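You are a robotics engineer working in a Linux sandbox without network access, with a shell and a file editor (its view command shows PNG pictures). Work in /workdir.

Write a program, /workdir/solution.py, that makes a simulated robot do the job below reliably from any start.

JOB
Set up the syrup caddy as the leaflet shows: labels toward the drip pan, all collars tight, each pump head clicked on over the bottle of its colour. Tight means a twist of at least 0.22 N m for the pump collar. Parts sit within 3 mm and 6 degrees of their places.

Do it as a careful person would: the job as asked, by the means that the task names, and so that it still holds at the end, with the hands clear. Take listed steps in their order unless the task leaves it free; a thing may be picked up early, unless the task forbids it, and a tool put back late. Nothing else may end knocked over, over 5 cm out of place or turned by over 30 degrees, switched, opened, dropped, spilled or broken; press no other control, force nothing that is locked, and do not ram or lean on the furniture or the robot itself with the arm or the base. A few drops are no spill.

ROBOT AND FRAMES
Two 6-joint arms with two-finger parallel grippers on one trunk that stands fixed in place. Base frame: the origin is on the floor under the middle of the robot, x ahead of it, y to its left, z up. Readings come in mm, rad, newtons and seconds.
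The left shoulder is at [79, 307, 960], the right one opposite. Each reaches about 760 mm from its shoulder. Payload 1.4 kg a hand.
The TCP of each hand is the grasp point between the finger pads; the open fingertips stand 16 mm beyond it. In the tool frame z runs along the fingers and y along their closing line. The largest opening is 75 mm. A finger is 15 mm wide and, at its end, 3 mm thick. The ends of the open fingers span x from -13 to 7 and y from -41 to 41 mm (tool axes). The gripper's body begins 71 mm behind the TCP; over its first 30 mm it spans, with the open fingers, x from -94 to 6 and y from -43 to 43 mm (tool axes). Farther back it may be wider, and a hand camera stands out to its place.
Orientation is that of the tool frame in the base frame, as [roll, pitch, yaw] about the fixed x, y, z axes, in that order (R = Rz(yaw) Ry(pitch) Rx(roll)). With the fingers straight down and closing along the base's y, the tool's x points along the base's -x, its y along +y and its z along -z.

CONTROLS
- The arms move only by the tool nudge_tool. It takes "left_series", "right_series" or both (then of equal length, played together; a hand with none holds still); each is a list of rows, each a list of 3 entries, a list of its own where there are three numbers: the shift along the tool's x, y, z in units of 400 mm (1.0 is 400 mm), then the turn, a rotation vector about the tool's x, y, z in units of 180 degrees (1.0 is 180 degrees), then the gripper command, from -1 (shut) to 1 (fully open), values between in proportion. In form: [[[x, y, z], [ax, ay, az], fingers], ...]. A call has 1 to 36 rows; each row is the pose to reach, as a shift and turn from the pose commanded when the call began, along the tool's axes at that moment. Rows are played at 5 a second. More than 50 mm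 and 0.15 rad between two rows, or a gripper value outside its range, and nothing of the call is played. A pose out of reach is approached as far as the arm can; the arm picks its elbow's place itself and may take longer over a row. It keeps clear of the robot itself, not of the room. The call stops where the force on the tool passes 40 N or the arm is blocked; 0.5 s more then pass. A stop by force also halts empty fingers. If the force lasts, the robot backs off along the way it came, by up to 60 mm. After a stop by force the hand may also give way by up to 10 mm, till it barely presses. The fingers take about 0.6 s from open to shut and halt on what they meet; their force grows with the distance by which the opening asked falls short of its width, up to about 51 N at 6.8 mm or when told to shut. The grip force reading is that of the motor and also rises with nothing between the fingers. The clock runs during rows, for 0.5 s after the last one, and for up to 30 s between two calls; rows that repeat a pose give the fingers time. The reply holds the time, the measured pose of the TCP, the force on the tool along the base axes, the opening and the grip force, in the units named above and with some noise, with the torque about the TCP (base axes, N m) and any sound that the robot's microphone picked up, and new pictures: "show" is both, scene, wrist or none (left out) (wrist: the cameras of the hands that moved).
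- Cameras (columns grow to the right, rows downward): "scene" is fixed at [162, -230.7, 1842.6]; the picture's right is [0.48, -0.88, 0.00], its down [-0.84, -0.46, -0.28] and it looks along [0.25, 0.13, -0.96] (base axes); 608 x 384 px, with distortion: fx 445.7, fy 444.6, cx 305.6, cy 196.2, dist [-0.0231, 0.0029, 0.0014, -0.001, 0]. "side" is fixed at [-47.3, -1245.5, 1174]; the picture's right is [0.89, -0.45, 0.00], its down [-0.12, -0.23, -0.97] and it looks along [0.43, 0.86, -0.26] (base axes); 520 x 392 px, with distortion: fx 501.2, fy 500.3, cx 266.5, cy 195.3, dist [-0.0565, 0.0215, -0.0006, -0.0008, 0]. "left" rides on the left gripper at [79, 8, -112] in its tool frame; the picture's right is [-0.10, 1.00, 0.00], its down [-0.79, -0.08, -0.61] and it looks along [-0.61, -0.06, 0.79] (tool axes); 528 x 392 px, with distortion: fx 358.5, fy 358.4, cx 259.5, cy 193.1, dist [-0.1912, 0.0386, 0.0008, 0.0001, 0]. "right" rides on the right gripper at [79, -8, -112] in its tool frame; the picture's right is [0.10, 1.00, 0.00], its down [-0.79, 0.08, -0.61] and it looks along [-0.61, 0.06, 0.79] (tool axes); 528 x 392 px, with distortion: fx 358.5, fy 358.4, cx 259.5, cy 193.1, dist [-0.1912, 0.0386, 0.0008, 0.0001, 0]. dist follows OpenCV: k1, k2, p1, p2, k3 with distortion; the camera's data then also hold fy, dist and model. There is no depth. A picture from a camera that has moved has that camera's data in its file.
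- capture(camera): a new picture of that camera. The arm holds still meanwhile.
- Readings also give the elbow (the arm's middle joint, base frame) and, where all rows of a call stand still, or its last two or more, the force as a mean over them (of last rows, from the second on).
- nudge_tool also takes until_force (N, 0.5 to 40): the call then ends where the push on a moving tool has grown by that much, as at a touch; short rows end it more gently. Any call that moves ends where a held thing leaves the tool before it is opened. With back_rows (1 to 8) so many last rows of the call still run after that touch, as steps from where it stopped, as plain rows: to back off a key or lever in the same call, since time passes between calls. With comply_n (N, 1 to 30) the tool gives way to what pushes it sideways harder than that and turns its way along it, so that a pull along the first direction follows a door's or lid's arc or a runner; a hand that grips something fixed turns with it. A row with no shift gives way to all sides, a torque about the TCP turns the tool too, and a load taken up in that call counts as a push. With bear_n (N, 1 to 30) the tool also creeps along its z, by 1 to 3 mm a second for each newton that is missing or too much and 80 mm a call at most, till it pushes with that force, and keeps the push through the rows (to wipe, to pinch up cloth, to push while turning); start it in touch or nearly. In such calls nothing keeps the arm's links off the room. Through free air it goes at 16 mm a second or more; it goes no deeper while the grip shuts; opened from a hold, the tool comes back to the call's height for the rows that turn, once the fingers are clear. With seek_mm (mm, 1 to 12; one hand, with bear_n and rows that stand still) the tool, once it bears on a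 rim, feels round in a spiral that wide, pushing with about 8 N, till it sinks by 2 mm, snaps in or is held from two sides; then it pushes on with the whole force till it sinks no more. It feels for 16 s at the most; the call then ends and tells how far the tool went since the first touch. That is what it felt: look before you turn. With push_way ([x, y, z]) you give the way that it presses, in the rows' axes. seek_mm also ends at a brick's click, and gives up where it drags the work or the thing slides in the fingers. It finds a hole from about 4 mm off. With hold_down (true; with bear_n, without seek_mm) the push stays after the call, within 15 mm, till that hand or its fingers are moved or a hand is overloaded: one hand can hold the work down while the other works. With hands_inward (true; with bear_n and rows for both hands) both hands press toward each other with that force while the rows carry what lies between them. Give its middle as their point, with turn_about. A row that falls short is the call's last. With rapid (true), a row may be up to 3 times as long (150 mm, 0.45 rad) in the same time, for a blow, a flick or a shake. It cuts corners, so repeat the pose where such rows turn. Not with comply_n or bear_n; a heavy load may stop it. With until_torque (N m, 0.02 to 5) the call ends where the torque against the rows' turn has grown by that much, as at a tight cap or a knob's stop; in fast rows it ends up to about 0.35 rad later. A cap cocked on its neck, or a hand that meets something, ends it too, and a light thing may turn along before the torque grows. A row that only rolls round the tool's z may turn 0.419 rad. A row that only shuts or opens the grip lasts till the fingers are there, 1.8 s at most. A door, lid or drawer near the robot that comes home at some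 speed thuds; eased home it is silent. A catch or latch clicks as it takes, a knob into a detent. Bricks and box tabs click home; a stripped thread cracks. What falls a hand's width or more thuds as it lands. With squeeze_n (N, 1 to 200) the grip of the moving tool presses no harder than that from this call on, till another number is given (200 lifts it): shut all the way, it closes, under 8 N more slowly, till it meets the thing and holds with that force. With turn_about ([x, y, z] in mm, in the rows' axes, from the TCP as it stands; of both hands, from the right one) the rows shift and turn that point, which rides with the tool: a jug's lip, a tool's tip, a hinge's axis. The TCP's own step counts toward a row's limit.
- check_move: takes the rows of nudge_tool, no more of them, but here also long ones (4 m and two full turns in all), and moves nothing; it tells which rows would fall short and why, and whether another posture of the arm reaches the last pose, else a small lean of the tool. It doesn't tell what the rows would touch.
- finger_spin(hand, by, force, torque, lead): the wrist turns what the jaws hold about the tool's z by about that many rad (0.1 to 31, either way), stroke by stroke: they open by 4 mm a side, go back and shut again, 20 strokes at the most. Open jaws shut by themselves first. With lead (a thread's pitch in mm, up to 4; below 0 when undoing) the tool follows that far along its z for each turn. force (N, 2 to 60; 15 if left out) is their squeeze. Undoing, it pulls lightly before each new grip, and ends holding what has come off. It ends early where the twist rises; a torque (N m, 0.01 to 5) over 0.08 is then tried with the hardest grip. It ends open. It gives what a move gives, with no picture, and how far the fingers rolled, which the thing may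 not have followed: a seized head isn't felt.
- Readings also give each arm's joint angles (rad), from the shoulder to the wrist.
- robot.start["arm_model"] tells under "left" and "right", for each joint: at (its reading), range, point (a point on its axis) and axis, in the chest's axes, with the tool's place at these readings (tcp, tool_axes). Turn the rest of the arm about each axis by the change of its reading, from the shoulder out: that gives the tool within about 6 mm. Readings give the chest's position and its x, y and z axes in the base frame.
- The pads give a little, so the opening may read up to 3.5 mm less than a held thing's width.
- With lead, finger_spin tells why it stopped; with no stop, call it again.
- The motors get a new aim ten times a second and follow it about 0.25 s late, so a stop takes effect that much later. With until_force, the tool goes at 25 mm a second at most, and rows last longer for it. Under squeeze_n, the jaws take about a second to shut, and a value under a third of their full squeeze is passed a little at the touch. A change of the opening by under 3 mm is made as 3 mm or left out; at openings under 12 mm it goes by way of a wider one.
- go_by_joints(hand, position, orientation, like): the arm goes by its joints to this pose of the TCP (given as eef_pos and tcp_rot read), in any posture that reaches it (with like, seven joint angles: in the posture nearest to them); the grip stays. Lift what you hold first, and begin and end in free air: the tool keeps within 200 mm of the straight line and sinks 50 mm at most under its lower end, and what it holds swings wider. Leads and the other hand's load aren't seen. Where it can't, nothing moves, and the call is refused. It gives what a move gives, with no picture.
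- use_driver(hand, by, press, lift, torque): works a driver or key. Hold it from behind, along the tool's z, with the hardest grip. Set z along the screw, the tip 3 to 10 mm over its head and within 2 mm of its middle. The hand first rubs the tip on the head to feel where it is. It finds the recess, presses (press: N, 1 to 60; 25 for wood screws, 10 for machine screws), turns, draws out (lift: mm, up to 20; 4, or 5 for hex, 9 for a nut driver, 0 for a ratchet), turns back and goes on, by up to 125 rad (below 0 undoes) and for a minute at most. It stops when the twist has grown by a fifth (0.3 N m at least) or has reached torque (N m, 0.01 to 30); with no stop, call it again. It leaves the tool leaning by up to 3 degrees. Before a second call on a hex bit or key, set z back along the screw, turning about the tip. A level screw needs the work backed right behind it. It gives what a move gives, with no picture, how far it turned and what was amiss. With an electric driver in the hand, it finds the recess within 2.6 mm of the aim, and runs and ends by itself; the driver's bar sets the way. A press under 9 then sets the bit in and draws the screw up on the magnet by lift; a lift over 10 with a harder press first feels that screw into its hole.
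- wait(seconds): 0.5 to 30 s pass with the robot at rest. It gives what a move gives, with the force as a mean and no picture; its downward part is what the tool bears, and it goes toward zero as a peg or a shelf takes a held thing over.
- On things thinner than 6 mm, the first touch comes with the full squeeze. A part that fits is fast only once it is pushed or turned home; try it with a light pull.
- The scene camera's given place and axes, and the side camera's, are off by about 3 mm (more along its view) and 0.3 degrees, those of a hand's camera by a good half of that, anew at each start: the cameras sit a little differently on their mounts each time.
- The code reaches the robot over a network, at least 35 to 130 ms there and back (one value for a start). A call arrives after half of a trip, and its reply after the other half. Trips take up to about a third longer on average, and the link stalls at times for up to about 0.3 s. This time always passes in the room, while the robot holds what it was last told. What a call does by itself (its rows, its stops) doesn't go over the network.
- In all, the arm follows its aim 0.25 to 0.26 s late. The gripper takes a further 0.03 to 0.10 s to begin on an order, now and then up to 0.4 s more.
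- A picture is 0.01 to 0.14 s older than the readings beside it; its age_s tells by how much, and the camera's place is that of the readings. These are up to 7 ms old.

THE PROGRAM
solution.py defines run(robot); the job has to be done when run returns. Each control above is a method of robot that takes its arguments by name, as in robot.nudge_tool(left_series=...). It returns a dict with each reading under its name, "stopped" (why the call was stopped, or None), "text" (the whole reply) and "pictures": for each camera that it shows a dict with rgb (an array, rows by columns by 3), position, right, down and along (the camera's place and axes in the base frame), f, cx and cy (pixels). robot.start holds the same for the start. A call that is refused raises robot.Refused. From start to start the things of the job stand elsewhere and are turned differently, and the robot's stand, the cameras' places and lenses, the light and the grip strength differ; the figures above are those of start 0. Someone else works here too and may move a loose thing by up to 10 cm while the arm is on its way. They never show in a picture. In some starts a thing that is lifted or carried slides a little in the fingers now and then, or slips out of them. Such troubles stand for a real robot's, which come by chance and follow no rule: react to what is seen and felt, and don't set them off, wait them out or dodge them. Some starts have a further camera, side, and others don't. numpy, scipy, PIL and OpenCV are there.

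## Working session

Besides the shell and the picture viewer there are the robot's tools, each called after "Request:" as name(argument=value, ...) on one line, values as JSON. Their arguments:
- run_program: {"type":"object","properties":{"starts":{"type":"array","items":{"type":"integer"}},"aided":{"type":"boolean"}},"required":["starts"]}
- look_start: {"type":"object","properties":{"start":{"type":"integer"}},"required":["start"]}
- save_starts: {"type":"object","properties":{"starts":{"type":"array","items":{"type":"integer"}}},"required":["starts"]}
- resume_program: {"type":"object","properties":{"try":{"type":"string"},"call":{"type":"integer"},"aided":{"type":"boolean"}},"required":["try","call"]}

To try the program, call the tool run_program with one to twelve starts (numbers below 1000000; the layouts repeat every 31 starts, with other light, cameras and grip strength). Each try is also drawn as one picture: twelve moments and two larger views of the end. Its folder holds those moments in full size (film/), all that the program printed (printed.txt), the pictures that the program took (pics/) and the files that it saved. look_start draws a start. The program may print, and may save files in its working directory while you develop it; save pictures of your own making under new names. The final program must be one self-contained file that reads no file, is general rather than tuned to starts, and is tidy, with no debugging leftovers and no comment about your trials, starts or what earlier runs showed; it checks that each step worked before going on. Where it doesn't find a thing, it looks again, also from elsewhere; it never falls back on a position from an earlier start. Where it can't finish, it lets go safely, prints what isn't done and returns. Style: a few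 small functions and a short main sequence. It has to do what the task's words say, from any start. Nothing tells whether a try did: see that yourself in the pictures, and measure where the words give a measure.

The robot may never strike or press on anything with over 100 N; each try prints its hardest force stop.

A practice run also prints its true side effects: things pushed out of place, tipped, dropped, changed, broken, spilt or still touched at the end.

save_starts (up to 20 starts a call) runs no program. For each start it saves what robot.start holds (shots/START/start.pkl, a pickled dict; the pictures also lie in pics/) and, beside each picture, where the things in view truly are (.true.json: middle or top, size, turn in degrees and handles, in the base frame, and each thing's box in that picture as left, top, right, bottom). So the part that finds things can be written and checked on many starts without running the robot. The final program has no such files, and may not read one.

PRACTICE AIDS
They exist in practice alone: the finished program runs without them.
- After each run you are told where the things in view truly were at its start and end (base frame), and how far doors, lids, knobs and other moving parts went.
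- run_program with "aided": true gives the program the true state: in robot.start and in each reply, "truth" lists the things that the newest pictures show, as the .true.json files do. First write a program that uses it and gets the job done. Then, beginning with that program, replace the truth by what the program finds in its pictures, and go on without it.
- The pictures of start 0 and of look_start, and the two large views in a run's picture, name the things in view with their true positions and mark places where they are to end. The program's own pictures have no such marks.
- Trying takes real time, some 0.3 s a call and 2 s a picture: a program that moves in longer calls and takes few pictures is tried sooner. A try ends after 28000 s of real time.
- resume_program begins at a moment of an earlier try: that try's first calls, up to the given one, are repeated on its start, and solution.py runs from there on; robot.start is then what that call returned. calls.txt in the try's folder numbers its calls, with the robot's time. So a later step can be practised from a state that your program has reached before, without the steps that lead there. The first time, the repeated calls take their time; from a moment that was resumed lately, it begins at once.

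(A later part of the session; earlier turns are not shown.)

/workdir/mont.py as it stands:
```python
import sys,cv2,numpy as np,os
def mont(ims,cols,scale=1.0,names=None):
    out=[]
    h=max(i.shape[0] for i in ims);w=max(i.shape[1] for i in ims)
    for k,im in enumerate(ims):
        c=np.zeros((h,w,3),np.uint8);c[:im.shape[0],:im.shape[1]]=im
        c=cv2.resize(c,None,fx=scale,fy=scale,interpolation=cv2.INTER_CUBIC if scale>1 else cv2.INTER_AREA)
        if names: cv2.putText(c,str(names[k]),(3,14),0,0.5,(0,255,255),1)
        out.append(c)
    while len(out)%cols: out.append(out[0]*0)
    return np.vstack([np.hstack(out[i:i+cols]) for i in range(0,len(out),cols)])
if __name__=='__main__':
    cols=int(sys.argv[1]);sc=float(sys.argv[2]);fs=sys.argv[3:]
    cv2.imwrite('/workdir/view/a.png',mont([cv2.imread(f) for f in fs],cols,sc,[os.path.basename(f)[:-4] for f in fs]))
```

Request:
run_program(starts=[260,261,262,263,264,265,266,267,268,269,270,273])

```text
start 260: the program ran to its end; ended at 1197 s after 641 calls; force stops 0; side effects: none; picture: runs/055_start260/film.png
truly, at the start (base frame, mm): syrup caddy middle [546.0, -84.0, 761.0], turned -85.0 degrees; yellow syrup bottle middle [560.0, 290.0, 803.0], turned 76.0 degrees; syrup pump middle [468.0, -314.0, 819.0], turned -85.0 degrees; red syrup bottle middle [391.0, 278.0, 803.0], turned -165.0 degrees; syrup pump middle [528.0, -309.0, 819.0], turned -85.0 degrees; blue syrup bottle middle [523.0, 101.0, 803.0], turned -125.0 degrees; syrup pump middle [587.0, -304.0, 819.0], turned -85.0 degrees; steel drip pan middle [349.0, -183.0, 749.0], turned 109.0 degrees; pump collar middle [454.0, 180.0, 748.0], turned -120.0 degrees; yellow pump head middle [329.0, 159.0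, 752.0], turned -174.0 degrees; pump collar middle [310.0, 79.0, 748.0], turned 17.0 degrees; red pump head middle [403.0, -30.0, 752.0], turned -112.0 degrees; pump collar middle [412.0, 51.0, 748.0], turned 169.0 degrees; blue pump head middle [469.0, 338.0, 752.0], turned -56.0 degrees; white welcome box right lid wing middle [394.0, 512.0, 741.0], turned to 0.0 degrees (shut 90.0, open 0.0); white welcome box right back ear middle [385.0, 626.0, 741.0], turned to 0.0 degrees (shut 90.0, open 0.0)
truly, at the end (base frame, mm): syrup caddy middle [405.0, -145.0, 761.0], turned -87.0 degrees; yellow syrup bottle middle [430.0, -64.0, 815.0], turned -87.0 degrees; syrup pump middle [430.0, -65.0, 845.0], turned -58.0 degrees; red syrup bottle middle [434.0, -142.0, 815.0], turned -87.0 degrees; syrup pump middle [434.0, -142.0, 845.0], turned -71.0 degrees; blue syrup bottle middle [437.0, -222.0, 815.0], turned -88.0 degrees; syrup pump middle [437.0, -221.0, 845.0], turned -75.0 degrees; steel drip pan middle [367.0, -148.0, 761.0], turned 93.0 degrees; pump collar middle [434.0, -142.0, 876.0], turned -178.0 degrees; yellow pump head middle [416.0, -65.0, 912.0], turned -87.0 degrees; pump collar middle [437.0, -222.0, 876.0], turned -39.0 degrees; red pump head middle [419.0, -143.0, 912.0], turned -87.0 degrees; pump collar middle [430.0, -64.0, 876.0], turned 146.0 degrees; blue pump head middle [423.0, -222.0, 912.0], turned -87.0 degrees; white welcome box right lid wing middle [394.0, 512.0, 741.0], turned to 0.0 degrees (shut 90.0, open 0.0); white welcome box right back ear middle [385.0, 626.0, 741.0], turned to 0.0 degrees (shut 90.0, open 0.0)
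truly, parts that move: white welcome box right lid wing turns from 90 (shut) to 0 (open) degrees: 0 at the start, 0 to 0 on the way, 0 at the end; white welcome box right back ear turns from 90 (shut) to 0 (open) degrees: 0 at the start, 0 to 0 on the way, 0 at the end; white welcome box lid flap turns from 90 (shut) to 0 (open) degrees: 0 at the start, 0 to 0 on the way, 0 at the end; white welcome box lid turns from 90 (shut) to 0 (open) degrees: 0 at the start, 0 to 0 on the way, 0 at the end

start 261: the program ran to its end; ended at 1169 s after 593 calls; force stops 0; side effects: none; picture: runs/055_start261/film.png
truly, at the start (base frame, mm): syrup caddy middle [539.0, -152.0, 761.0], turned 74.0 degrees; yellow syrup bottle middle [350.0, 144.0, 803.0], turned -148.0 degrees; syrup pump middle [464.0, -359.0, 819.0], turned -92.0 degrees; red syrup bottle middle [569.0, 255.0, 803.0], turned -85.0 degrees; syrup pump middle [524.0, -361.0, 819.0], turned -92.0 degrees; blue syrup bottle middle [542.0, 41.0, 803.0], turned 135.0 degrees; syrup pump middle [584.0, -364.0, 819.0], turned -92.0 degrees; steel drip pan middle [345.0, -266.0, 749.0], turned -97.0 degrees; pump collar middle [331.0, 234.0, 748.0], turned 53.0 degrees; yellow pump head middle [321.0, -74.0, 752.0], turned 129.0 degrees; pump collar middle [364.0, 346.0, 748.0], turned -148.0 degrees; red pump head middle [604.0, 159.0, 752.0], turned -121.0 degrees; pump collar middle [478.0, 177.0, 748.0], turned 92.0 degrees; blue pump head middle [488.0, 258.0, 752.0], turned -40.0 degrees; white welcome box right lid wing middle [394.0, 462.0, 741.0], turned to 0.0 degrees (shut 90.0, open 0.0); white welcome box right back ear middle [385.0, 576.0, 741.0], turned to 0.0 degrees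 (shut 90.0, open 0.0)
truly, at the end (base frame, mm): syrup caddy middle [473.0, -146.0, 761.0], turned 77.0 degrees; yellow syrup bottle middle [429.0, -215.0, 815.0], turned 76.0 degrees; syrup pump middle [429.0, -215.0, 845.0], turned -73.0 degrees; red syrup bottle middle [447.0, -139.0, 815.0], turned 76.0 degrees; syrup pump middle [447.0, -139.0, 845.0], turned -74.0 degrees; blue syrup bottle middle [464.0, -63.0, 815.0], turned 76.0 degrees; syrup pump middle [464.0, -62.0, 845.0], turned -60.0 degrees; steel drip pan middle [509.0, -154.0, 761.0], turned -103.0 degrees; pump collar middle [447.0, -139.0, 876.0], turned -6.0 degrees; yellow pump head middle [443.0, -218.0, 913.0], turned 77.0 degrees; pump collar middle [429.0, -215.0, 876.0], turned -160.0 degrees; red pump head middle [462.0, -142.0, 913.0], turned 77.0 degrees; pump collar middle [464.0, -63.0, 876.0], turned -63.0 degrees; blue pump head middle [479.0, -65.0, 913.0], turned 78.0 degrees; white welcome box right lid wing middle [394.0, 462.0, 741.0], turned to 0.0 degrees (shut 90.0, open 0.0); white welcome box right back ear middle [385.0, 576.0, 741.0], turned to 0.0 degrees (shut 90.0, open 0.0)
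truly, parts that move: white welcome box right lid wing turns from 90 (shut) to 0 (open) degrees: 0 at the start, 0 to 0 on the way, 0 at the end; white welcome box right back ear turns from 90 (shut) to 0 (open) degrees: 0 at the start, 0 to 0 on the way, 0 at the end; white welcome box lid flap turns from 90 (shut) to 0 (open) degrees: 0 at the start, 0 to 0 on the way, 0 at the end; white welcome box left lid wing turns from 90 (shut) to 0 (open) degrees: 0 at the start, 0 to 0 on the way, 0 at the end; white welcome box lid turns from 90 (shut) to 0 (open) degrees: 0 at the start, 0 to 0 on the way, 0 at the end

start 262: the program ran to its end; ended at 1495 s after 786 calls; force stops 0; side effects: none; picture: runs/055_start262/film.png
truly, at the start (base frame, mm): syrup caddy middle [588.0, -128.0, 761.0], turned -77.0 degrees; yellow syrup bottle middle [669.0, 61.0, 803.0], turned 91.0 degrees; syrup pump middle [435.0, -331.0, 819.0], turned -91.0 degrees; red syrup bottle middle [495.0, 129.0, 803.0], turned 104.0 degrees; syrup pump middle [495.0, -331.0, 819.0], turned -91.0 degrees; blue syrup bottle middle [395.0, 229.0, 803.0], turned -60.0 degrees; syrup pump middle [555.0, -332.0, 819.0], turned -91.0 degrees; steel drip pan middle [419.0, -70.0, 749.0], turned -91.0 degrees; pump collar middle [364.0, 81.0, 748.0], turned 116.0 degrees; yellow pump head middle [378.0, 322.0, 752.0], turned 103.0 degrees; pump collar middle [550.0, 200.0, 748.0], turned 166.0 degrees; red pump head middle [583.0, 125.0, 752.0], turned -40.0 degrees; pump collar middle [348.0, -28.0, 748.0], turned -152.0 degrees; blue pump head middle [481.0, 278.0, 752.0], turned 144.0 degrees; white welcome box right lid wing middle [444.0, 462.0, 741.0], turned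 to 0.0 degrees (shut 90.0, open 0.0); white welcome box right back ear middle [435.0, 576.0, 741.0], turned to 0.0 degrees (shut 90.0, open 0.0)
truly, at the end (base frame, mm): syrup caddy middle [431.0, -143.0, 761.0], turned -82.0 degrees; yellow syrup bottle middle [449.0, -61.0, 815.0], turned -83.0 degrees; syrup pump middle [448.0, -61.0, 845.0], turned -57.0 degrees; red syrup bottle middle [460.0, -139.0, 815.0], turned -82.0 degrees; syrup pump middle [460.0, -139.0, 845.0], turned -67.0 degrees; blue syrup bottle middle [470.0, -216.0, 815.0], turned -83.0 degrees; syrup pump middle [470.0, -215.0, 845.0], turned -85.0 degrees; steel drip pan middle [393.0, -149.0, 761.0], turned -82.0 degrees; pump collar middle [449.0, -61.0, 876.0], turned 83.0 degrees; yellow pump head middle [434.0, -63.0, 912.0], turned -82.0 degrees; pump collar middle [460.0, -139.0, 876.0], turned 112.0 degrees; red pump head middle [445.0, -141.0, 912.0], turned -83.0 degrees; pump collar middle [470.0, -216.0, 876.0], turned 157.0 degrees; blue pump head middle [456.0, -217.0, 912.0], turned -82.0 degrees; white welcome box right lid wing middle [444.0, 462.0, 741.0], turned to 0.0 degrees (shut 90.0, open 0.0); white welcome box right back ear middle [435.0, 576.0, 741.0], turned to 0.0 degrees (shut 90.0, open 0.0)
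truly, parts that move: white welcome box right lid wing turns from 90 (shut) to 0 (open) degrees: 0 at the start, 0 to 0 on the way, 0 at the end; white welcome box right back ear turns from 90 (shut) to 0 (open) degrees: 0 at the start, 0 to 0 on the way, 0 at the end; white welcome box lid flap turns from 90 (shut) to 0 (open) degrees: 0 at the start, 0 to 0 on the way, 0 at the end; white welcome box lid turns from 90 (shut) to 0 (open) degrees: 0 at the start, 0 to 0 on the way, 0 at the end
Trouble in the step 'lay the drip pan in': the caddy does not show where it was

start 263: the program ran to its end; ended at 1349 s after 697 calls; force stops 0; side effects: none; picture: runs/055_start263/film.png
truly, at the start (base frame, mm): syrup caddy middle [596.0, -144.0, 761.0], turned -77.0 degrees; yellow syrup bottle middle [669.0, 32.0, 803.0], turned 90.0 degrees; syrup pump middle [440.0, -383.0, 819.0], turned -84.0 degrees; red syrup bottle middle [513.0, 190.0, 803.0], turned 0.0 degrees; syrup pump middle [500.0, -376.0, 819.0], turned -84.0 degrees; blue syrup bottle middle [562.0, 79.0, 803.0], turned -180.0 degrees; syrup pump middle [560.0, -370.0, 819.0], turned -84.0 degrees; steel drip pan middle [401.0, -168.0, 749.0], turned 78.0 degrees; pump collar middle [425.0, 311.0, 748.0], turned 97.0 degrees; yellow pump head middle [454.0, -16.0, 752.0], turned -48.0 degrees; pump collar middle [550.0, 274.0, 748.0], turned -180.0 degrees; red pump head middle [402.0, 159.0, 752.0], turned -6.0 degrees; pump collar middle [467.0, 251.0, 748.0], turned 8.0 degrees; blue pump head middle [593.0, 188.0, 752.0], turned 166.0 degrees; white welcome box right lid wing middle [444.0, 462.0, 741.0], turned to 0.0 degrees (shut 90.0, open 0.0); white welcome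 box right back ear middle [435.0, 576.0, 741.0], turned to 0.0 degrees (shut 90.0, open 0.0)
truly, at the end (base frame, mm): syrup caddy middle [460.0, -191.0, 761.0], turned -82.0 degrees; yellow syrup bottle middle [478.0, -110.0, 815.0], turned -83.0 degrees; syrup pump middle [477.0, -110.0, 845.0], turned -49.0 degrees; red syrup bottle middle [489.0, -188.0, 815.0], turned -82.0 degrees; syrup pump middle [490.0, -188.0, 845.0], turned -67.0 degrees; blue syrup bottle middle [500.0, -264.0, 815.0], turned -82.0 degrees; syrup pump middle [500.0, -263.0, 845.0], turned -67.0 degrees; steel drip pan middle [423.0, -198.0, 761.0], turned 98.0 degrees; pump collar middle [489.0, -188.0, 876.0], turned 6.0 degrees; yellow pump head middle [463.0, -112.0, 912.0], turned -82.0 degrees; pump collar middle [478.0, -110.0, 876.0], turned 96.0 degrees; red pump head middle [475.0, -190.0, 912.0], turned -82.0 degrees; pump collar middle [500.0, -264.0, 876.0], turned -86.0 degrees; blue pump head middle [486.0, -265.0, 912.0], turned -82.0 degrees; white welcome box right lid wing middle [444.0, 462.0, 741.0], turned to 0.0 degrees (shut 90.0, open 0.0); white welcome box right back ear middle [435.0, 576.0, 741.0], turned to 0.0 degrees (shut 90.0, open 0.0)
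truly, parts that move: white welcome box right lid wing turns from 90 (shut) to 0 (open) degrees: 0 at the start, 0 to 0 on the way, 0 at the end; white welcome box right back ear turns from 90 (shut) to 0 (open) degrees: 0 at the start, 0 to 0 on the way, 0 at the end; white welcome box lid flap turns from 90 (shut) to 0 (open) degrees: 0 at the start, 0 to 0 on the way, 0 at the end; white welcome box lid turns from 90 (shut) to 0 (open) degrees: 0 at the start, 0 to 0 on the way, 0 at the end

start 264: the program ran to its end; ended at 1191 s after 611 calls; force stops 0; side effects: none; picture: runs/055_start264/film.png
truly, at the start (base frame, mm): syrup caddy middle [547.0, -265.0, 761.0], turned -83.0 degrees; yellow syrup bottle middle [569.0, -43.0, 803.0], turned -104.0 degrees; syrup pump middle [468.0, -467.0, 819.0], turned -91.0 degrees; red syrup bottle middle [495.0, 157.0, 803.0], turned 89.0 degrees; syrup pump middle [528.0, -468.0, 819.0], turned -91.0 degrees; blue syrup bottle middle [492.0, -50.0, 803.0], turned 38.0 degrees; syrup pump middle [588.0, -470.0, 819.0], turned -91.0 degrees; steel drip pan middle [382.0, -158.0, 749.0], turned -71.0 degrees; pump collar middle [339.0, 221.0, 748.0], turned -31.0 degrees; yellow pump head middle [608.0, 58.0, 752.0], turned -3.0 degrees; pump collar middle [398.0, 7.0, 748.0], turned 110.0 degrees; red pump head middle [344.0, 99.0, 752.0], turned -94.0 degrees; pump collar middle [415.0, 199.0, 748.0], turned 157.0 degrees; blue pump head middle [455.0, 34.0, 752.0], turned -178.0 degrees; white welcome box lid flap middle [495.0, 259.0, 741.0], turned to 0.0 degrees (shut 90.0, open 0.0); pump rack middle [528.0, -468.0, 796.0], turned -1.0 degrees
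truly, at the end (base frame, mm): syrup caddy middle [481.0, -269.0, 761.0], turned -87.0 degrees; yellow syrup bottle middle [505.0, -189.0, 815.0], turned -88.0 degrees; syrup pump middle [505.0, -189.0, 845.0], turned -58.0 degrees; red syrup bottle middle [510.0, -266.0, 815.0], turned -87.0 degrees; syrup pump middle [510.0, -266.0, 845.0], turned -68.0 degrees; blue syrup bottle middle [515.0, -345.0, 815.0], turned -87.0 degrees; syrup pump middle [515.0, -345.0, 845.0], turned -87.0 degrees; steel drip pan middle [443.0, -270.0, 761.0], turned 93.0 degrees; pump collar middle [505.0, -189.0, 876.0], turned -86.0 degrees; yellow pump head middle [491.0, -189.0, 912.0], turned -87.0 degrees; pump collar middle [510.0, -266.0, 876.0], turned 53.0 degrees; red pump head middle [495.0, -267.0, 912.0], turned -87.0 degrees; pump collar middle [515.0, -345.0, 876.0], turned 51.0 degrees; blue pump head middle [500.0, -346.0, 912.0], turned -87.0 degrees; white welcome box right back ear middle [385.0, 476.0, 741.0], turned to 0.0 degrees (shut 90.0, open 0.0); white welcome box right side middle [385.0, 592.0, 741.0], turned to 0.0 degrees (shut 90.0, open 0.0)
truly, parts that move: white welcome box lid flap turns from 90 (shut) to 0 (open) degrees: 0 at the start, 0 to 0 on the way, 0 at the end; white welcome box right back ear turns from 90 (shut) to 0 (open) degrees: 0 at the start, 0 to 0 on the way, 0 at the end; white welcome box right side turns from 90 (shut) to 0 (open) degrees: 0 at the start, 0 to 0 on the way, 0 at the end; white welcome box right lid wing turns from 90 (shut) to 0 (open) degrees: 0 at the start, 0 to 0 on the way, 0 at the end; white welcome box lid turns from 90 (shut) to 0 (open) degrees: 0 at the start, 0 to 0 on the way, 0 at the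 end
Trouble in the step 'put a pump into the red bottle': stopped in row 1 (right hand): the held thing left the tool; the commanded pose is now the measured one

start 265: the program ran to its end; ended at 1148 s after 611 calls; force stops 0; side effects: none; picture: runs/055_start265/film.png
truly, at the start (base frame, mm): syrup caddy middle [518.0, -167.0, 761.0], turned -94.0 degrees; yellow syrup bottle middle [587.0, 84.0, 803.0], turned -110.0 degrees; syrup pump middle [465.0, -352.0, 819.0], turned -93.0 degrees; red syrup bottle middle [605.0, 249.0, 803.0], turned -99.0 degrees; syrup pump middle [525.0, -355.0, 819.0], turned -93.0 degrees; blue syrup bottle middle [515.0, 239.0, 803.0], turned 10.0 degrees; syrup pump middle [585.0, -359.0, 819.0], turned -93.0 degrees; steel drip pan middle [393.0, -79.0, 749.0], turned -80.0 degrees; pump collar middle [403.0, 231.0, 748.0], turned -149.0 degrees; yellow pump head middle [321.0, 131.0, 752.0], turned -12.0 degrees; pump collar middle [437.0, 307.0, 748.0], turned 61.0 degrees; red pump head middle [491.0, 4.0, 752.0], turned -75.0 degrees; pump collar middle [511.0, 95.0, 748.0], turned 170.0 degrees; blue pump head middle [399.0, 97.0, 752.0], turned -14.0 degrees; white welcome box right lid wing middle [394.0, 462.0, 741.0], turned to 0.0 degrees (shut 90.0, open 0.0); white welcome box right back ear middle [385.0, 576.0, 741.0], turned to 0.0 degrees (shut 90.0, open 0.0)
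truly, at the end (base frame, mm): syrup caddy middle [432.0, -161.0, 761.0], turned -91.0 degrees; yellow syrup bottle middle [463.0, -83.0, 815.0], turned -91.0 degrees; syrup pump middle [464.0, -83.0, 845.0], turned -62.0 degrees; red syrup bottle middle [461.0, -161.0, 815.0], turned -92.0 degrees; syrup pump middle [461.0, -161.0, 845.0], turned -77.0 degrees; blue syrup bottle middle [460.0, -239.0, 815.0], turned -92.0 degrees; syrup pump middle [460.0, -239.0, 845.0], turned -77.0 degrees; steel drip pan middle [394.0, -160.0, 761.0], turned -91.0 degrees; pump collar middle [461.0, -161.0, 876.0], turned 109.0 degrees; yellow pump head middle [449.0, -83.0, 912.0], turned -91.0 degrees; pump collar middle [463.0, -83.0, 876.0], turned 50.0 degrees; red pump head middle [446.0, -161.0, 912.0], turned -92.0 degrees; pump collar middle [460.0, -239.0, 876.0], turned 130.0 degrees; blue pump head middle [445.0, -239.0, 912.0], turned -92.0 degrees; white welcome box right lid wing middle [394.0, 462.0, 741.0], turned to 0.0 degrees (shut 90.0, open 0.0); white welcome box right back ear middle [385.0, 576.0, 741.0], turned to 0.0 degrees (shut 90.0, open 0.0)
truly, parts that move: white welcome box right lid wing turns from 90 (shut) to 0 (open) degrees: 0 at the start, 0 to 0 on the way, 0 at the end; white welcome box right back ear turns from 90 (shut) to 0 (open) degrees: 0 at the start, 0 to 0 on the way, 0 at the end; white welcome box lid flap turns from 90 (shut) to 0 (open) degrees: 0 at the start, 0 to 0 on the way, 0 at the end; white welcome box lid turns from 90 (shut) to 0 (open) degrees: 0 at the start, 0 to 0 on the way, 0 at the end
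Trouble in the step 'stand the yellow bottle in': stopped in row 5 (left hand): the held thing left the tool; the commanded pose is now the measured one
Trouble in the step 'put a collar on the red bottle': the collar has moved

start 266: the program ran to its end; ended at 1276 s after 677 calls; force stops 0; side effects: none; picture: runs/055_start266/film.png
truly, at the start (base frame, mm): syrup caddy middle [555.0, -110.0, 761.0], turned -91.0 degrees; yellow syrup bottle middle [527.0, 102.0, 803.0], turned -83.0 degrees; syrup pump middle [373.0, -313.0, 819.0], turned -79.0 degrees; red syrup bottle middle [367.0, 369.0, 803.0], turned 80.0 degrees; syrup pump middle [432.0, -301.0, 819.0], turned -79.0 degrees; blue syrup bottle middle [532.0, 196.0, 803.0], turned 33.0 degrees; syrup pump middle [490.0, -289.0, 819.0], turned -79.0 degrees; steel drip pan middle [379.0, -131.0, 749.0], turned -138.0 degrees; pump collar middle [491.0, 344.0, 748.0], turned 178.0 degrees; yellow pump head middle [351.0, 35.0, 752.0], turned -27.0 degrees; pump collar middle [520.0, 287.0, 748.0], turned -12.0 degrees; red pump head middle [383.0, 161.0, 752.0], turned -118.0 degrees; pump collar middle [460.0, 150.0, 748.0], turned 8.0 degrees; blue pump head middle [350.0, 251.0, 752.0], turned 63.0 degrees; pump rack middle [432.0, -301.0, 796.0], turned 11.0 degrees; white welcome box lid flap middle [495.0, 409.0, 741.0], turned to 0.0 degrees (shut 90.0, open 0.0)
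truly, at the end (base frame, mm): syrup caddy middle [401.0, -116.0, 761.0], turned -94.0 degrees; yellow syrup bottle middle [435.0, -41.0, 815.0], turned -94.0 degrees; syrup pump middle [435.0, -41.0, 845.0], turned -33.0 degrees; red syrup bottle middle [430.0, -118.0, 815.0], turned -94.0 degrees; syrup pump middle [430.0, -118.0, 845.0], turned -50.0 degrees; blue syrup bottle middle [424.0, -197.0, 815.0], turned -94.0 degrees; syrup pump middle [425.0, -197.0, 845.0], turned -68.0 degrees; steel drip pan middle [363.0, -115.0, 761.0], turned -94.0 degrees; pump collar middle [430.0, -118.0, 876.0], turned 71.0 degrees; yellow pump head middle [421.0, -39.0, 912.0], turned -94.0 degrees; pump collar middle [435.0, -41.0, 876.0], turned -75.0 degrees; red pump head middle [416.0, -117.0, 912.0], turned -95.0 degrees; pump collar middle [424.0, -197.0, 876.0], turned -38.0 degrees; blue pump head middle [410.0, -196.0, 912.0], turned -95.0 degrees; white welcome box right lid wing middle [394.0, 512.0, 741.0], turned to 0.0 degrees (shut 90.0, open 0.0); white welcome box right back ear middle [385.0, 626.0, 741.0], turned to 0.0 degrees (shut 90.0, open 0.0)
truly, parts that move: white welcome box lid flap turns from 90 (shut) to 0 (open) degrees: 0 at the start, 0 to 0 on the way, 0 at the end; white welcome box right lid wing turns from 90 (shut) to 0 (open) degrees: 0 at the start, 0 to 0 on the way, 0 at the end; white welcome box right back ear turns from 90 (shut) to 0 (open) degrees: 0 at the start, 0 to 0 on the way, 0 at the end; white welcome box lid turns from 90 (shut) to 0 (open) degrees: 0 at the start, 0 to 0 on the way, 0 at the end

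start 267: the program ran to its end; ended at 1212 s after 644 calls; force stops 0; side effects: none; picture: runs/055_start267/film.png
truly, at the start (base frame, mm): syrup caddy middle [543.0, -116.0, 761.0], turned -95.0 degrees; yellow syrup bottle middle [502.0, 118.0, 803.0], turned -151.0 degrees; syrup pump middle [447.0, -359.0, 819.0], turned -84.0 degrees; red syrup bottle middle [597.0, 80.0, 803.0], turned 174.0 degrees; syrup pump middle [507.0, -354.0, 819.0], turned -84.0 degrees; blue syrup bottle middle [390.0, 131.0, 803.0], turned -36.0 degrees; syrup pump middle [566.0, -348.0, 819.0], turned -84.0 degrees; steel drip pan middle [413.0, -81.0, 749.0], turned -90.0 degrees; pump collar middle [364.0, 230.0, 748.0], turned -162.0 degrees; yellow pump head middle [481.0, 209.0, 752.0], turned 91.0 degrees; pump collar middle [315.0, -2.0, 748.0], turned -47.0 degrees; red pump head middle [339.0, -167.0, 752.0], turned -5.0 degrees; pump collar middle [615.0, 181.0, 748.0], turned 155.0 degrees; blue pump head middle [570.0, 292.0, 752.0], turned -172.0 degrees; white welcome box right lid wing middle [394.0, 462.0, 741.0], turned to 0.0 degrees (shut 90.0, open 0.0); white welcome box right back ear middle [385.0, 576.0, 741.0], turned to 0.0 degrees (shut 90.0, open 0.0)
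truly, at the end (base frame, mm): syrup caddy middle [446.0, -156.0, 761.0], turned -96.0 degrees; yellow syrup bottle middle [482.0, -80.0, 815.0], turned -96.0 degrees; syrup pump middle [483.0, -80.0, 845.0], turned -52.0 degrees; red syrup bottle middle [475.0, -159.0, 815.0], turned -96.0 degrees; syrup pump middle [475.0, -158.0, 845.0], turned -52.0 degrees; blue syrup bottle middle [467.0, -235.0, 815.0], turned -96.0 degrees; syrup pump middle [467.0, -235.0, 845.0], turned -67.0 degrees; steel drip pan middle [409.0, -153.0, 761.0], turned -96.0 degrees; pump collar middle [467.0, -235.0, 876.0], turned 136.0 degrees; yellow pump head middle [468.0, -79.0, 912.0], turned -96.0 degrees; pump collar middle [482.0, -80.0, 876.0], turned -111.0 degrees; red pump head middle [460.0, -157.0, 912.0], turned -96.0 degrees; pump collar middle [475.0, -159.0, 876.0], turned 138.0 degrees; blue pump head middle [453.0, -234.0, 912.0], turned -96.0 degrees; white welcome box right lid wing middle [394.0, 462.0, 741.0], turned to 0.0 degrees (shut 90.0, open 0.0); white welcome box right back ear middle [385.0, 576.0, 741.0], turned to 0.0 degrees (shut 90.0, open 0.0)
truly, parts that move: white welcome box right lid wing turns from 90 (shut) to 0 (open) degrees: 0 at the start, 0 to 0 on the way, 0 at the end; white welcome box right back ear turns from 90 (shut) to 0 (open) degrees: 0 at the start, 0 to 0 on the way, 0 at the end; white welcome box lid flap turns from 90 (shut) to 0 (open) degrees: 0 at the start, 0 to 0 on the way, 0 at the end; white welcome box lid turns from 90 (shut) to 0 (open) degrees: 0 at the start, 0 to 0 on the way, 0 at the end; white welcome box left lid wing turns from 90 (shut) to 0 (open) degrees: 0 at the start, 0 to 0 on the way, 0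 at the end

start 268: the program ran to its end; ended at 1343 s after 670 calls; force stops 1, the hardest at 40 N; side effects: none; picture: runs/055_start268/film.png
truly, at the start (base frame, mm): syrup caddy middle [623.0, -13.0, 761.0], turned -92.0 degrees; yellow syrup bottle middle [478.0, 100.0, 803.0], turned 117.0 degrees; syrup pump middle [446.0, -252.0, 819.0], turned -97.0 degrees; red syrup bottle middle [545.0, 271.0, 803.0], turned 75.0 degrees; syrup pump middle [506.0, -260.0, 819.0], turned -97.0 degrees; blue syrup bottle middle [626.0, 217.0, 803.0], turned 16.0 degrees; syrup pump middle [565.0, -267.0, 819.0], turned -97.0 degrees; steel drip pan middle [424.0, -63.0, 749.0], turned -95.0 degrees; pump collar middle [374.0, 374.0, 748.0], turned -65.0 degrees; yellow pump head middle [656.0, 347.0, 752.0], turned 148.0 degrees; pump collar middle [365.0, 118.0, 748.0], turned -166.0 degrees; red pump head middle [477.0, 187.0, 752.0], turned 55.0 degrees; pump collar middle [399.0, 228.0, 748.0], turned 68.0 degrees; blue pump head middle [503.0, 353.0, 752.0], turned -111.0 degrees; white welcome box right lid wing middle [445.0, 562.0, 741.0], turned to 0.0 degrees (shut 90.0, open 0.0); white welcome box right back ear middle [435.0, 676.0, 741.0], turned to 0.0 degrees (shut 90.0, open 0.0)
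truly, at the end (base frame, mm): syrup caddy middle [423.0, -51.0, 761.0], turned -94.0 degrees; yellow syrup bottle middle [458.0, 24.0, 815.0], turned -95.0 degrees; syrup pump middle [458.0, 24.0, 845.0], turned -61.0 degrees; red syrup bottle middle [452.0, -53.0, 815.0], turned -94.0 degrees; syrup pump middle [452.0, -53.0, 845.0], turned -82.0 degrees; blue syrup bottle middle [446.0, -131.0, 815.0], turned -95.0 degrees; syrup pump middle [446.0, -131.0, 845.0], turned -78.0 degrees; steel drip pan middle [386.0, -48.0, 761.0], turned -95.0 degrees; pump collar middle [458.0, 24.0, 876.0], turned 173.0 degrees; yellow pump head middle [443.0, 25.0, 912.0], turned -94.0 degrees; pump collar middle [446.0, -131.0, 876.0], turned 151.0 degrees; red pump head middle [438.0, -51.0, 912.0], turned -94.0 degrees; pump collar middle [452.0, -53.0, 876.0], turned -22.0 degrees; blue pump head middle [432.0, -130.0, 912.0], turned -95.0 degrees; white welcome box right lid wing middle [445.0, 562.0, 741.0], turned to 0.0 degrees (shut 90.0, open 0.0); white welcome box right back ear middle [435.0, 676.0, 741.0], turned to 0.0 degrees (shut 90.0, open 0.0)
truly, parts that move: white welcome box right lid wing turns from 90 (shut) to 0 (open) degrees: 0 at the start, 0 to 0 on the way, 0 at the end; white welcome box right back ear turns from 90 (shut) to 0 (open) degrees: 0 at the start, 0 to 0 on the way, 0 at the end; white welcome box lid flap turns from 90 (shut) to 0 (open) degrees: 0 at the start, 0 to 0 on the way, 0 at the end; white welcome box lid turns from 90 (shut) to 0 (open) degrees: 0 at the start, 0 to 0 on the way, 0 at the end
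Trouble in the step 'tighten the yellow bottle's collar': stopped in row 1 (left hand): the force on the tool passed its limit at 40 N (the readings are from after the stop); the commanded pose is now the measured one

start 269: the program ran to its end; ended at 1305 s after 675 calls; force stops 0; side effects: none; picture: runs/055_start269/film.png
truly, at the start (base frame, mm): syrup caddy middle [555.0, -87.0, 761.0], turned 85.0 degrees; yellow syrup bottle middle [554.0, 101.0, 803.0], turned 23.0 degrees; syrup pump middle [439.0, -329.0, 819.0], turned -90.0 degrees; red syrup bottle middle [494.0, 227.0, 803.0], turned 101.0 degrees; syrup pump middle [499.0, -329.0, 819.0], turned -90.0 degrees; blue syrup bottle middle [393.0, 347.0, 803.0], turned -154.0 degrees; syrup pump middle [559.0, -329.0, 819.0], turned -90.0 degrees; steel drip pan middle [378.0, -81.0, 749.0], turned 59.0 degrees; pump collar middle [340.0, 239.0, 748.0], turned -33.0 degrees; yellow pump head middle [633.0, 107.0, 752.0], turned -179.0 degrees; pump collar middle [401.0, 112.0, 748.0], turned 70.0 degrees; red pump head middle [616.0, 181.0, 752.0], turned 0.0 degrees; pump collar middle [560.0, 232.0, 748.0], turned 170.0 degrees; blue pump head middle [322.0, 169.0, 752.0], turned 41.0 degrees; pump rack middle [499.0, -329.0, 796.0], turned 0.0 degrees; white welcome box lid flap middle [495.0, 409.0, 741.0], turned to 0.0 degrees (shut 90.0, open 0.0)
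truly, at the end (base frame, mm): syrup caddy middle [460.0, -103.0, 761.0], turned 87.0 degrees; yellow syrup bottle middle [430.0, -178.0, 815.0], turned 87.0 degrees; syrup pump middle [430.0, -178.0, 845.0], turned -78.0 degrees; red syrup bottle middle [433.0, -101.0, 815.0], turned 87.0 degrees; syrup pump middle [434.0, -101.0, 845.0], turned -64.0 degrees; blue syrup bottle middle [437.0, -23.0, 815.0], turned 87.0 degrees; syrup pump middle [437.0, -22.0, 845.0], turned -49.0 degrees; steel drip pan middle [498.0, -104.0, 761.0], turned 88.0 degrees; pump collar middle [430.0, -178.0, 876.0], turned -78.0 degrees; yellow pump head middle [445.0, -179.0, 912.0], turned 89.0 degrees; pump collar middle [437.0, -23.0, 876.0], turned 51.0 degrees; red pump head middle [449.0, -102.0, 912.0], turned 87.0 degrees; pump collar middle [433.0, -101.0, 876.0], turned 110.0 degrees; blue pump head middle [452.0, -23.0, 913.0], turned 87.0 degrees; white welcome box right lid wing middle [394.0, 512.0, 741.0], turned to 0.0 degrees (shut 90.0, open 0.0); white welcome box right back ear middle [385.0, 626.0, 741.0], turned to 0.0 degrees (shut 90.0, open 0.0)
truly, parts that move: white welcome box lid flap turns from 90 (shut) to 0 (open) degrees: 0 at the start, 0 to 0 on the way, 0 at the end; white welcome box right lid wing turns from 90 (shut) to 0 (open) degrees: 0 at the start, 0 to 0 on the way, 0 at the end; white welcome box right back ear turns from 90 (shut) to 0 (open) degrees: 0 at the start, 0 to 0 on the way, 0 at the end; white welcome box lid turns from 90 (shut) to 0 (open) degrees: 0 at the start, 0 to 0 on the way, 0 at the end

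start 270: the program ran to its end; ended at 1249 s after 655 calls; force stops 0; side effects: none; picture: runs/055_start270/film.png
truly, at the start (base frame, mm): syrup caddy middle [561.0, -66.0, 761.0], turned -92.0 degrees; yellow syrup bottle middle [417.0, 189.0, 803.0], turned -9.0 degrees; syrup pump middle [413.0, -277.0, 819.0], turned -86.0 degrees; red syrup bottle middle [550.0, 347.0, 803.0], turned -169.0 degrees; syrup pump middle [472.0, -272.0, 819.0], turned -86.0 degrees; blue syrup bottle middle [546.0, 161.0, 803.0], turned -118.0 degrees; syrup pump middle [532.0, -268.0, 819.0], turned -86.0 degrees; steel drip pan middle [447.0, 8.0, 749.0], turned -86.0 degrees; pump collar middle [423.0, 435.0, 748.0], turned 75.0 degrees; yellow pump head middle [371.0, -78.0, 752.0], turned -124.0 degrees; pump collar middle [463.0, 366.0, 748.0], turned 26.0 degrees; red pump head middle [515.0, 266.0, 752.0], turned -113.0 degrees; pump collar middle [362.0, 128.0, 748.0], turned 81.0 degrees; blue pump head middle [385.0, 266.0, 752.0], turned 175.0 degrees; pump rack middle [472.0, -272.0, 796.0], turned 4.0 degrees; white welcome box right lid wing middle [444.0, 562.0, 741.0], turned to 0.0 degrees (shut 90.0, open 0.0)
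truly, at the end (base frame, mm): syrup caddy middle [437.0, -54.0, 761.0], turned -96.0 degrees; yellow syrup bottle middle [473.0, 21.0, 815.0], turned -97.0 degrees; syrup pump middle [473.0, 20.0, 845.0], turned -23.0 degrees; red syrup bottle middle [465.0, -56.0, 815.0], turned -96.0 degrees; syrup pump middle [466.0, -56.0, 845.0], turned -65.0 degrees; blue syrup bottle middle [457.0, -134.0, 815.0], turned -96.0 degrees; syrup pump middle [458.0, -133.0, 845.0], turned -66.0 degrees; steel drip pan middle [399.0, -49.0, 761.0], turned -96.0 degrees; pump collar middle [465.0, -56.0, 876.0], turned -50.0 degrees; yellow pump head middle [459.0, 22.0, 912.0], turned -96.0 degrees; pump collar middle [457.0, -134.0, 876.0], turned -58.0 degrees; red pump head middle [451.0, -54.0, 912.0], turned -96.0 degrees; pump collar middle [473.0, 21.0, 876.0], turned 118.0 degrees; blue pump head middle [443.0, -132.0, 912.0], turned -95.0 degrees; white welcome box right lid wing middle [444.0, 562.0, 741.0], turned to 0.0 degrees (shut 90.0, open 0.0); white welcome box right back ear middle [435.0, 676.0, 741.0], turned to 0.0 degrees (shut 90.0, open 0.0)
truly, parts that move: white welcome box right lid wing turns from 90 (shut) to 0 (open) degrees: 0 at the start, 0 to 0 on the way, 0 at the end; white welcome box right back ear turns from 90 (shut) to 0 (open) degrees: 0 at the start, 0 to 0 on the way, 0 at the end; white welcome box lid flap turns from 90 (shut) to 0 (open) degrees: 0 at the start, 0 to 0 on the way, 0 at the end; white welcome box lid turns from 90 (shut) to 0 (open) degrees: 0 at the start, 0 to 0 on the way, 0 at the end
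Trouble in the step 'lay the drip pan in': the pan does not show where it was

start 273: the program ran to its end; ended at 1301 s after 646 calls; force stops 0; side effects: none; picture: runs/055_start273/film.png
truly, at the start (base frame, mm): syrup caddy middle [609.0, -210.0, 761.0], turned -91.0 degrees; yellow syrup bottle middle [573.0, -29.0, 803.0], turned -119.0 degrees; syrup pump middle [407.0, -426.0, 819.0], turned -81.0 degrees; red syrup bottle middle [620.0, 136.0, 803.0], turned 26.0 degrees; syrup pump middle [466.0, -417.0, 819.0], turned -81.0 degrees; blue syrup bottle middle [652.0, 250.0, 803.0], turned 178.0 degrees; syrup pump middle [525.0, -407.0, 819.0], turned -81.0 degrees; steel drip pan middle [435.0, -231.0, 749.0], turned 132.0 degrees; pump collar middle [478.0, 36.0, 748.0], turned 164.0 degrees; yellow pump head middle [381.0, 184.0, 752.0], turned 126.0 degrees; pump collar middle [459.0, 116.0, 748.0], turned 110.0 degrees; red pump head middle [401.0, -30.0, 752.0], turned 72.0 degrees; pump collar middle [537.0, 142.0, 748.0], turned 88.0 degrees; blue pump head middle [401.0, 42.0, 752.0], turned -160.0 degrees; white welcome box right lid wing middle [444.0, 412.0, 741.0], turned to 0.0 degrees (shut 90.0, open 0.0); white welcome box right back ear middle [435.0, 526.0, 741.0], turned to 0.0 degrees (shut 90.0, open 0.0)
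truly, at the end (base frame, mm): syrup caddy middle [459.0, -217.0, 761.0], turned -96.0 degrees; yellow syrup bottle middle [495.0, -143.0, 815.0], turned -97.0 degrees; syrup pump middle [495.0, -143.0, 845.0], turned -41.0 degrees; red syrup bottle middle [487.0, -220.0, 815.0], turned -98.0 degrees; syrup pump middle [488.0, -220.0, 845.0], turned -54.0 degrees; blue syrup bottle middle [479.0, -297.0, 815.0], turned -97.0 degrees; syrup pump middle [479.0, -297.0, 845.0], turned -84.0 degrees; steel drip pan middle [421.0, -214.0, 761.0], turned -96.0 degrees; pump collar middle [479.0, -297.0, 876.0], turned 97.0 degrees; yellow pump head middle [480.0, -141.0, 912.0], turned -96.0 degrees; pump collar middle [487.0, -220.0, 876.0], turned 60.0 degrees; red pump head middle [473.0, -219.0, 912.0], turned -96.0 degrees; pump collar middle [495.0, -143.0, 876.0], turned 19.0 degrees; blue pump head middle [465.0, -296.0, 912.0], turned -96.0 degrees; pump rack middle [465.0, -417.0, 796.0], turned 9.0 degrees; white welcome box right back ear middle [435.0, 526.0, 741.0], turned to 0.0 degrees (shut 90.0, open 0.0)
truly, parts that move: white welcome box right lid wing turns from 90 (shut) to 0 (open) degrees: 0 at the start, 0 to 0 on the way, 0 at the end; white welcome box right back ear turns from 90 (shut) to 0 (open) degrees: 0 at the start, 0 to 0 on the way, 0 at the end; white welcome box lid flap turns from 90 (shut) to 0 (open) degrees: 0 at the start, 0 to 0 on the way, 0 at the end; white welcome box lid turns from 90 (shut) to 0 (open) degrees: 0 at the start, 0 to 0 on the way, 0 at the end; white welcome box left lid wing turns from 90 (shut) to 0 (open) degrees: 0 at the start, 0 to 0 on the way, 0 at the end
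```

```bash
cd /workdir; ls runs/055_start262/pics | head -40; head -60 runs/055_start262/calls.txt | tr '\n' ';'
```

```text
000_left.json
000_left.png
000_right.json
000_right.png
000_scene.json
000_scene.png
000_side.json
000_side.png
004_scene.json
004_scene.png
007_left.json
007_left.png
009_left.json
009_left.png
013_right.json
013_right.png
016_right.json
016_right.png
020_right.json
020_right.png
023_right.json
023_right.png
029_right.json
029_right.png
036_right.json
036_right.png
040_right.json
040_right.png
044_scene.json
044_scene.png
048_right.json
048_right.png
050_right.json
050_right.png
058_right.json
058_right.png
079_right.json
079_right.png
098_right.json
098_right.png
1 2.8 s nudge_tool;2 5.9 s nudge_tool;3 6.0 s capture;4 16.4 s nudge_tool;5 16.6 s capture;6 20.1 s nudge_tool;7 20.2 s capture;8 23.8 s nudge_tool;9 27.1 s nudge_tool;10 27.2 s capture;11 29.4 s nudge_tool;12 29.6 s capture;13 36.3 s nudge_tool;14 39.4 s nudge_tool;15 39.5 s capture;16 41.7 s nudge_tool;17 41.8 s capture;18 44.0 s nudge_tool;19 45.9 s nudge_tool;20 47.7 s nudge_tool;21 50.4 s nudge_tool;22 50.5 s capture;23 52.4 s nudge_tool;24 53.8 s nudge_tool;25 54.8 s nudge_tool;26 56.1 s nudge_tool;27 58.1 s nudge_tool;28 58.3 s capture;29 62.1 s nudge_tool;30 65.6 s nudge_tool;31 65.7 s capture;32 68.8 s nudge_tool;33 72.2 s nudge_tool;34 72.4 s capture;35 75.2 s nudge_tool;36 80.7 s nudge_tool;37 80.8 s capture;38 82.9 s nudge_tool;39 83.0 s capture;40 85.2 s nudge_tool;41 87.0 s nudge_tool;42 88.9 s nudge_tool;43 91.4 s nudge_tool;44 93.4 s nudge_tool;45 93.5 s capture;46 95.4 s nudge_tool;47 96.6 s nudge_tool;48 97.6 s nudge_tool;49 98.7 s nudge_tool;50 100.7 s nudge_tool;51 102.3 s nudge_tool;52 103.8 s nudge_tool;53 105.0 s nudge_tool;54 109.1 s nudge_tool;55 110.7 s nudge_tool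;56 112.4 s nudge_tool;57 114.0 s nudge_tool;58 115.6 s nudge_tool;59 117.3 s nudge_tool;60 118.3 s nudge_tool;
```

View /workdir/runs/055_start262/film.png

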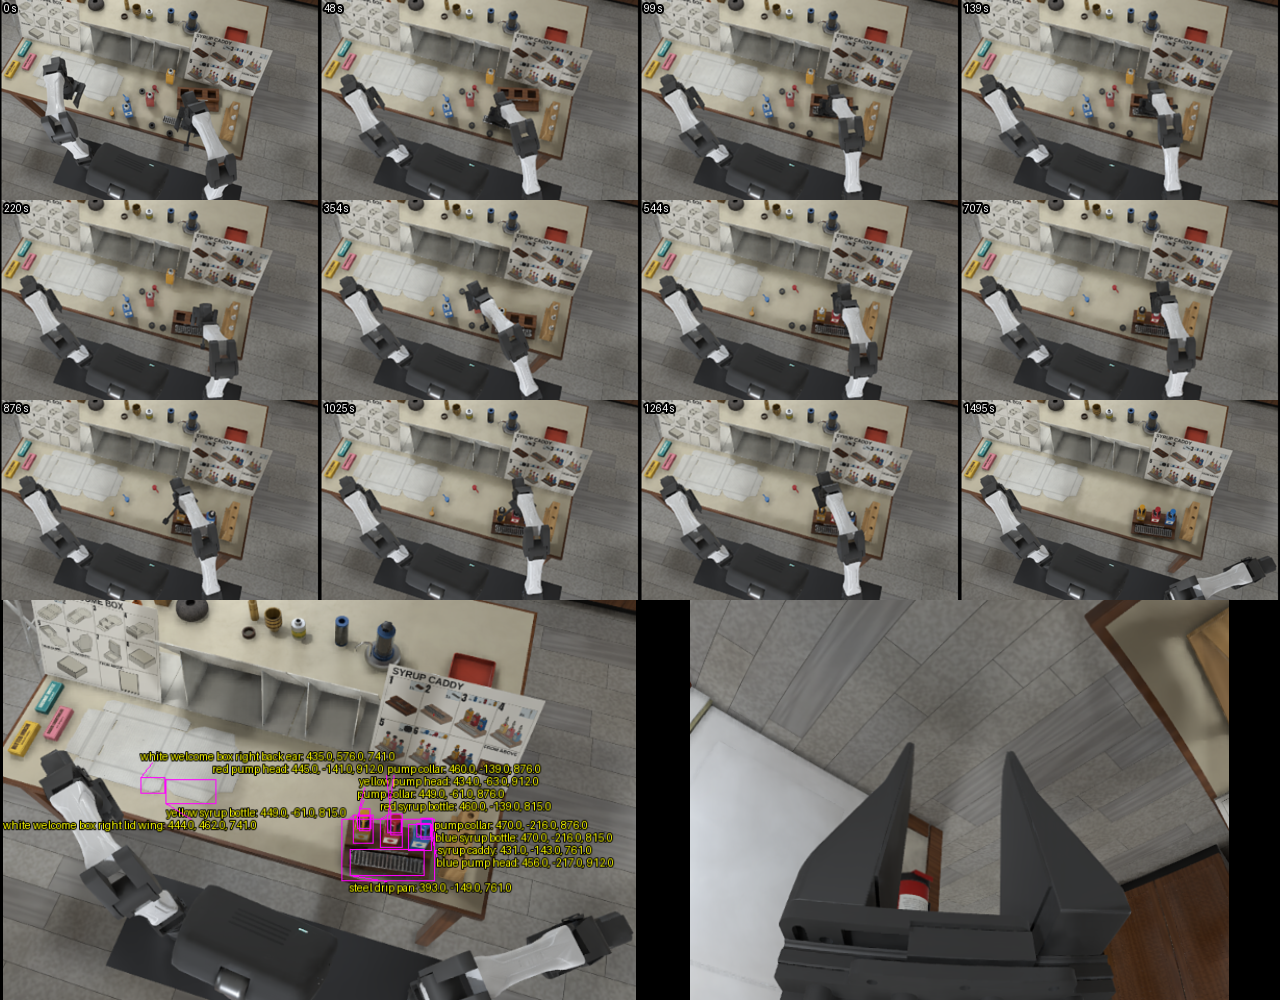

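```bash
cd /workdir && python3 mont.py 3 0.8 runs/055_start262/pics/{004_scene,044_scene,036_right,040_right,048_right,050_right}.png
```

```text
(no output)
```

View /workdir/view/a.png

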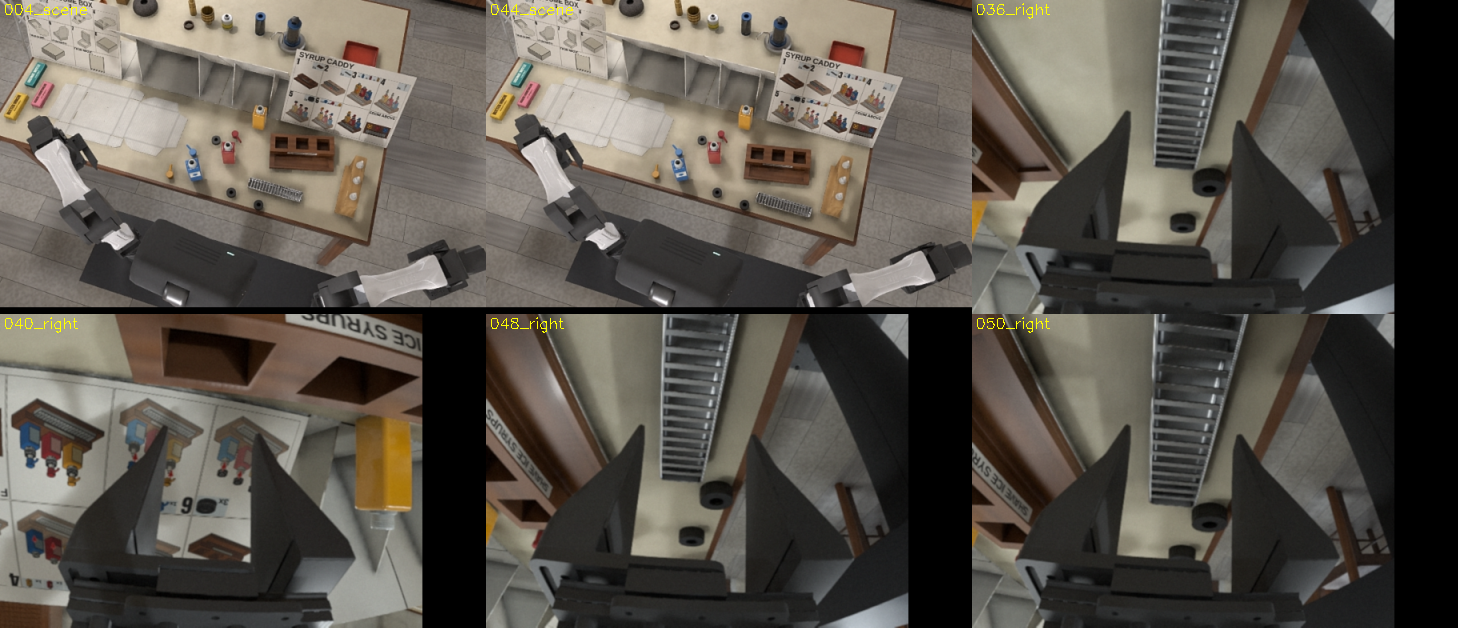

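```bash
cd /workdir && ls runs/055_start270/pics | grep png | head -24 | tr '\n' ' '; echo; grep -n go_by runs/055_start268/calls.txt | head -30 | tr '\n' ';'; echo; ls runs/055_start262/pics | grep png | sed -n 18,40p | tr '\n' ' '; cat runs/055_start262/calls.txt | sed -n 36,135p | awk '{printf "%s%s ", $1, ($4=="capture"?"C":$4=="go_by_joints"?"G":"")}'
```

```text
000_left.png 000_right.png 000_scene.png 000_side.png 004_scene.png 007_left.png 009_left.png 013_right.png 016_right.png 019_right.png 022_right.png 026_scene.png 030_right.png 034_right.png 036_right.png 046_right.png 064_right.png 067_right.png 073_left.png 075_left.png 081_left.png 088_left.png 093_right.png 096_right.png 
413:413 772.6 s go_by_joints;415:415 774.2 s go_by_joints;426:426 790.8 s go_by_joints;472:472 930.7 s go_by_joints;519:519 1060.8 s go_by_joints;564:564 1142.6 s go_by_joints;607:607 1223.6 s go_by_joints;665:665 1334.2 s go_by_joints;
058_right.png 079_right.png 098_right.png 102_right.png 107_left.png 109_left.png 117_left.png 124_left.png 129_right.png 131_right.png 148_right.png 152_right.png 156_left.png 160_left.png 162_left.png 168_left.png 174_left.png 178_left.png 180_left.png 189_left.png 202_left.png 205_right.png 210_left.png 36 37C 38 39C 40 41 42 43 44 45C 46 47 48 49 50 51 52 53 54 55 56 57 58 59 60 61 62C 63 64 65 66 67 68 69 70 71 72 73 74 75 76 77 78C 79 80 81C 82 83 84 85C 86 87C 88 89 90 91 92 93 94C 95 96 97 98 99 100C 101 102 103 104C 105 106C 107 108 109 110 111 112 113 114 115 116 117 118 119 120 121C 122 123 124C 125 126 127 128C 129 130 131C 132 133C 134 135 
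```

```bash
cd /workdir && python3 mont.py 3 0.8 runs/055_start270/pics/{004_scene,026_scene,019_right,022_right}.png runs/055_start262/pics/{058,079}_right.png; sed -n 404,430p runs/055_start268/calls.txt | tr '\n' ';'
```

```text
404 743.2 s nudge_tool;405 744.4 s nudge_tool;406 749.5 s nudge_tool;407 751.3 s nudge_tool;408 759.9 s nudge_tool;409 761.2 s nudge_tool;410 766.2 s nudge_tool;411 768.2 s nudge_tool;412 771.7 s nudge_tool;413 772.6 s go_by_joints;414 773.4 s nudge_tool;415 774.2 s go_by_joints;416 775.5 s nudge_tool;417 778.0 s nudge_tool;418 778.1 s capture;419 780.1 s nudge_tool;420 780.3 s capture;421 782.5 s nudge_tool;422 783.6 s nudge_tool;423 786.8 s nudge_tool;424 788.8 s nudge_tool;425 790.0 s nudge_tool;426 790.8 s go_by_joints;427 792.0 s nudge_tool;428 793.2 s nudge_tool;429 794.5 s nudge_tool;430 795.5 s nudge_tool;
```

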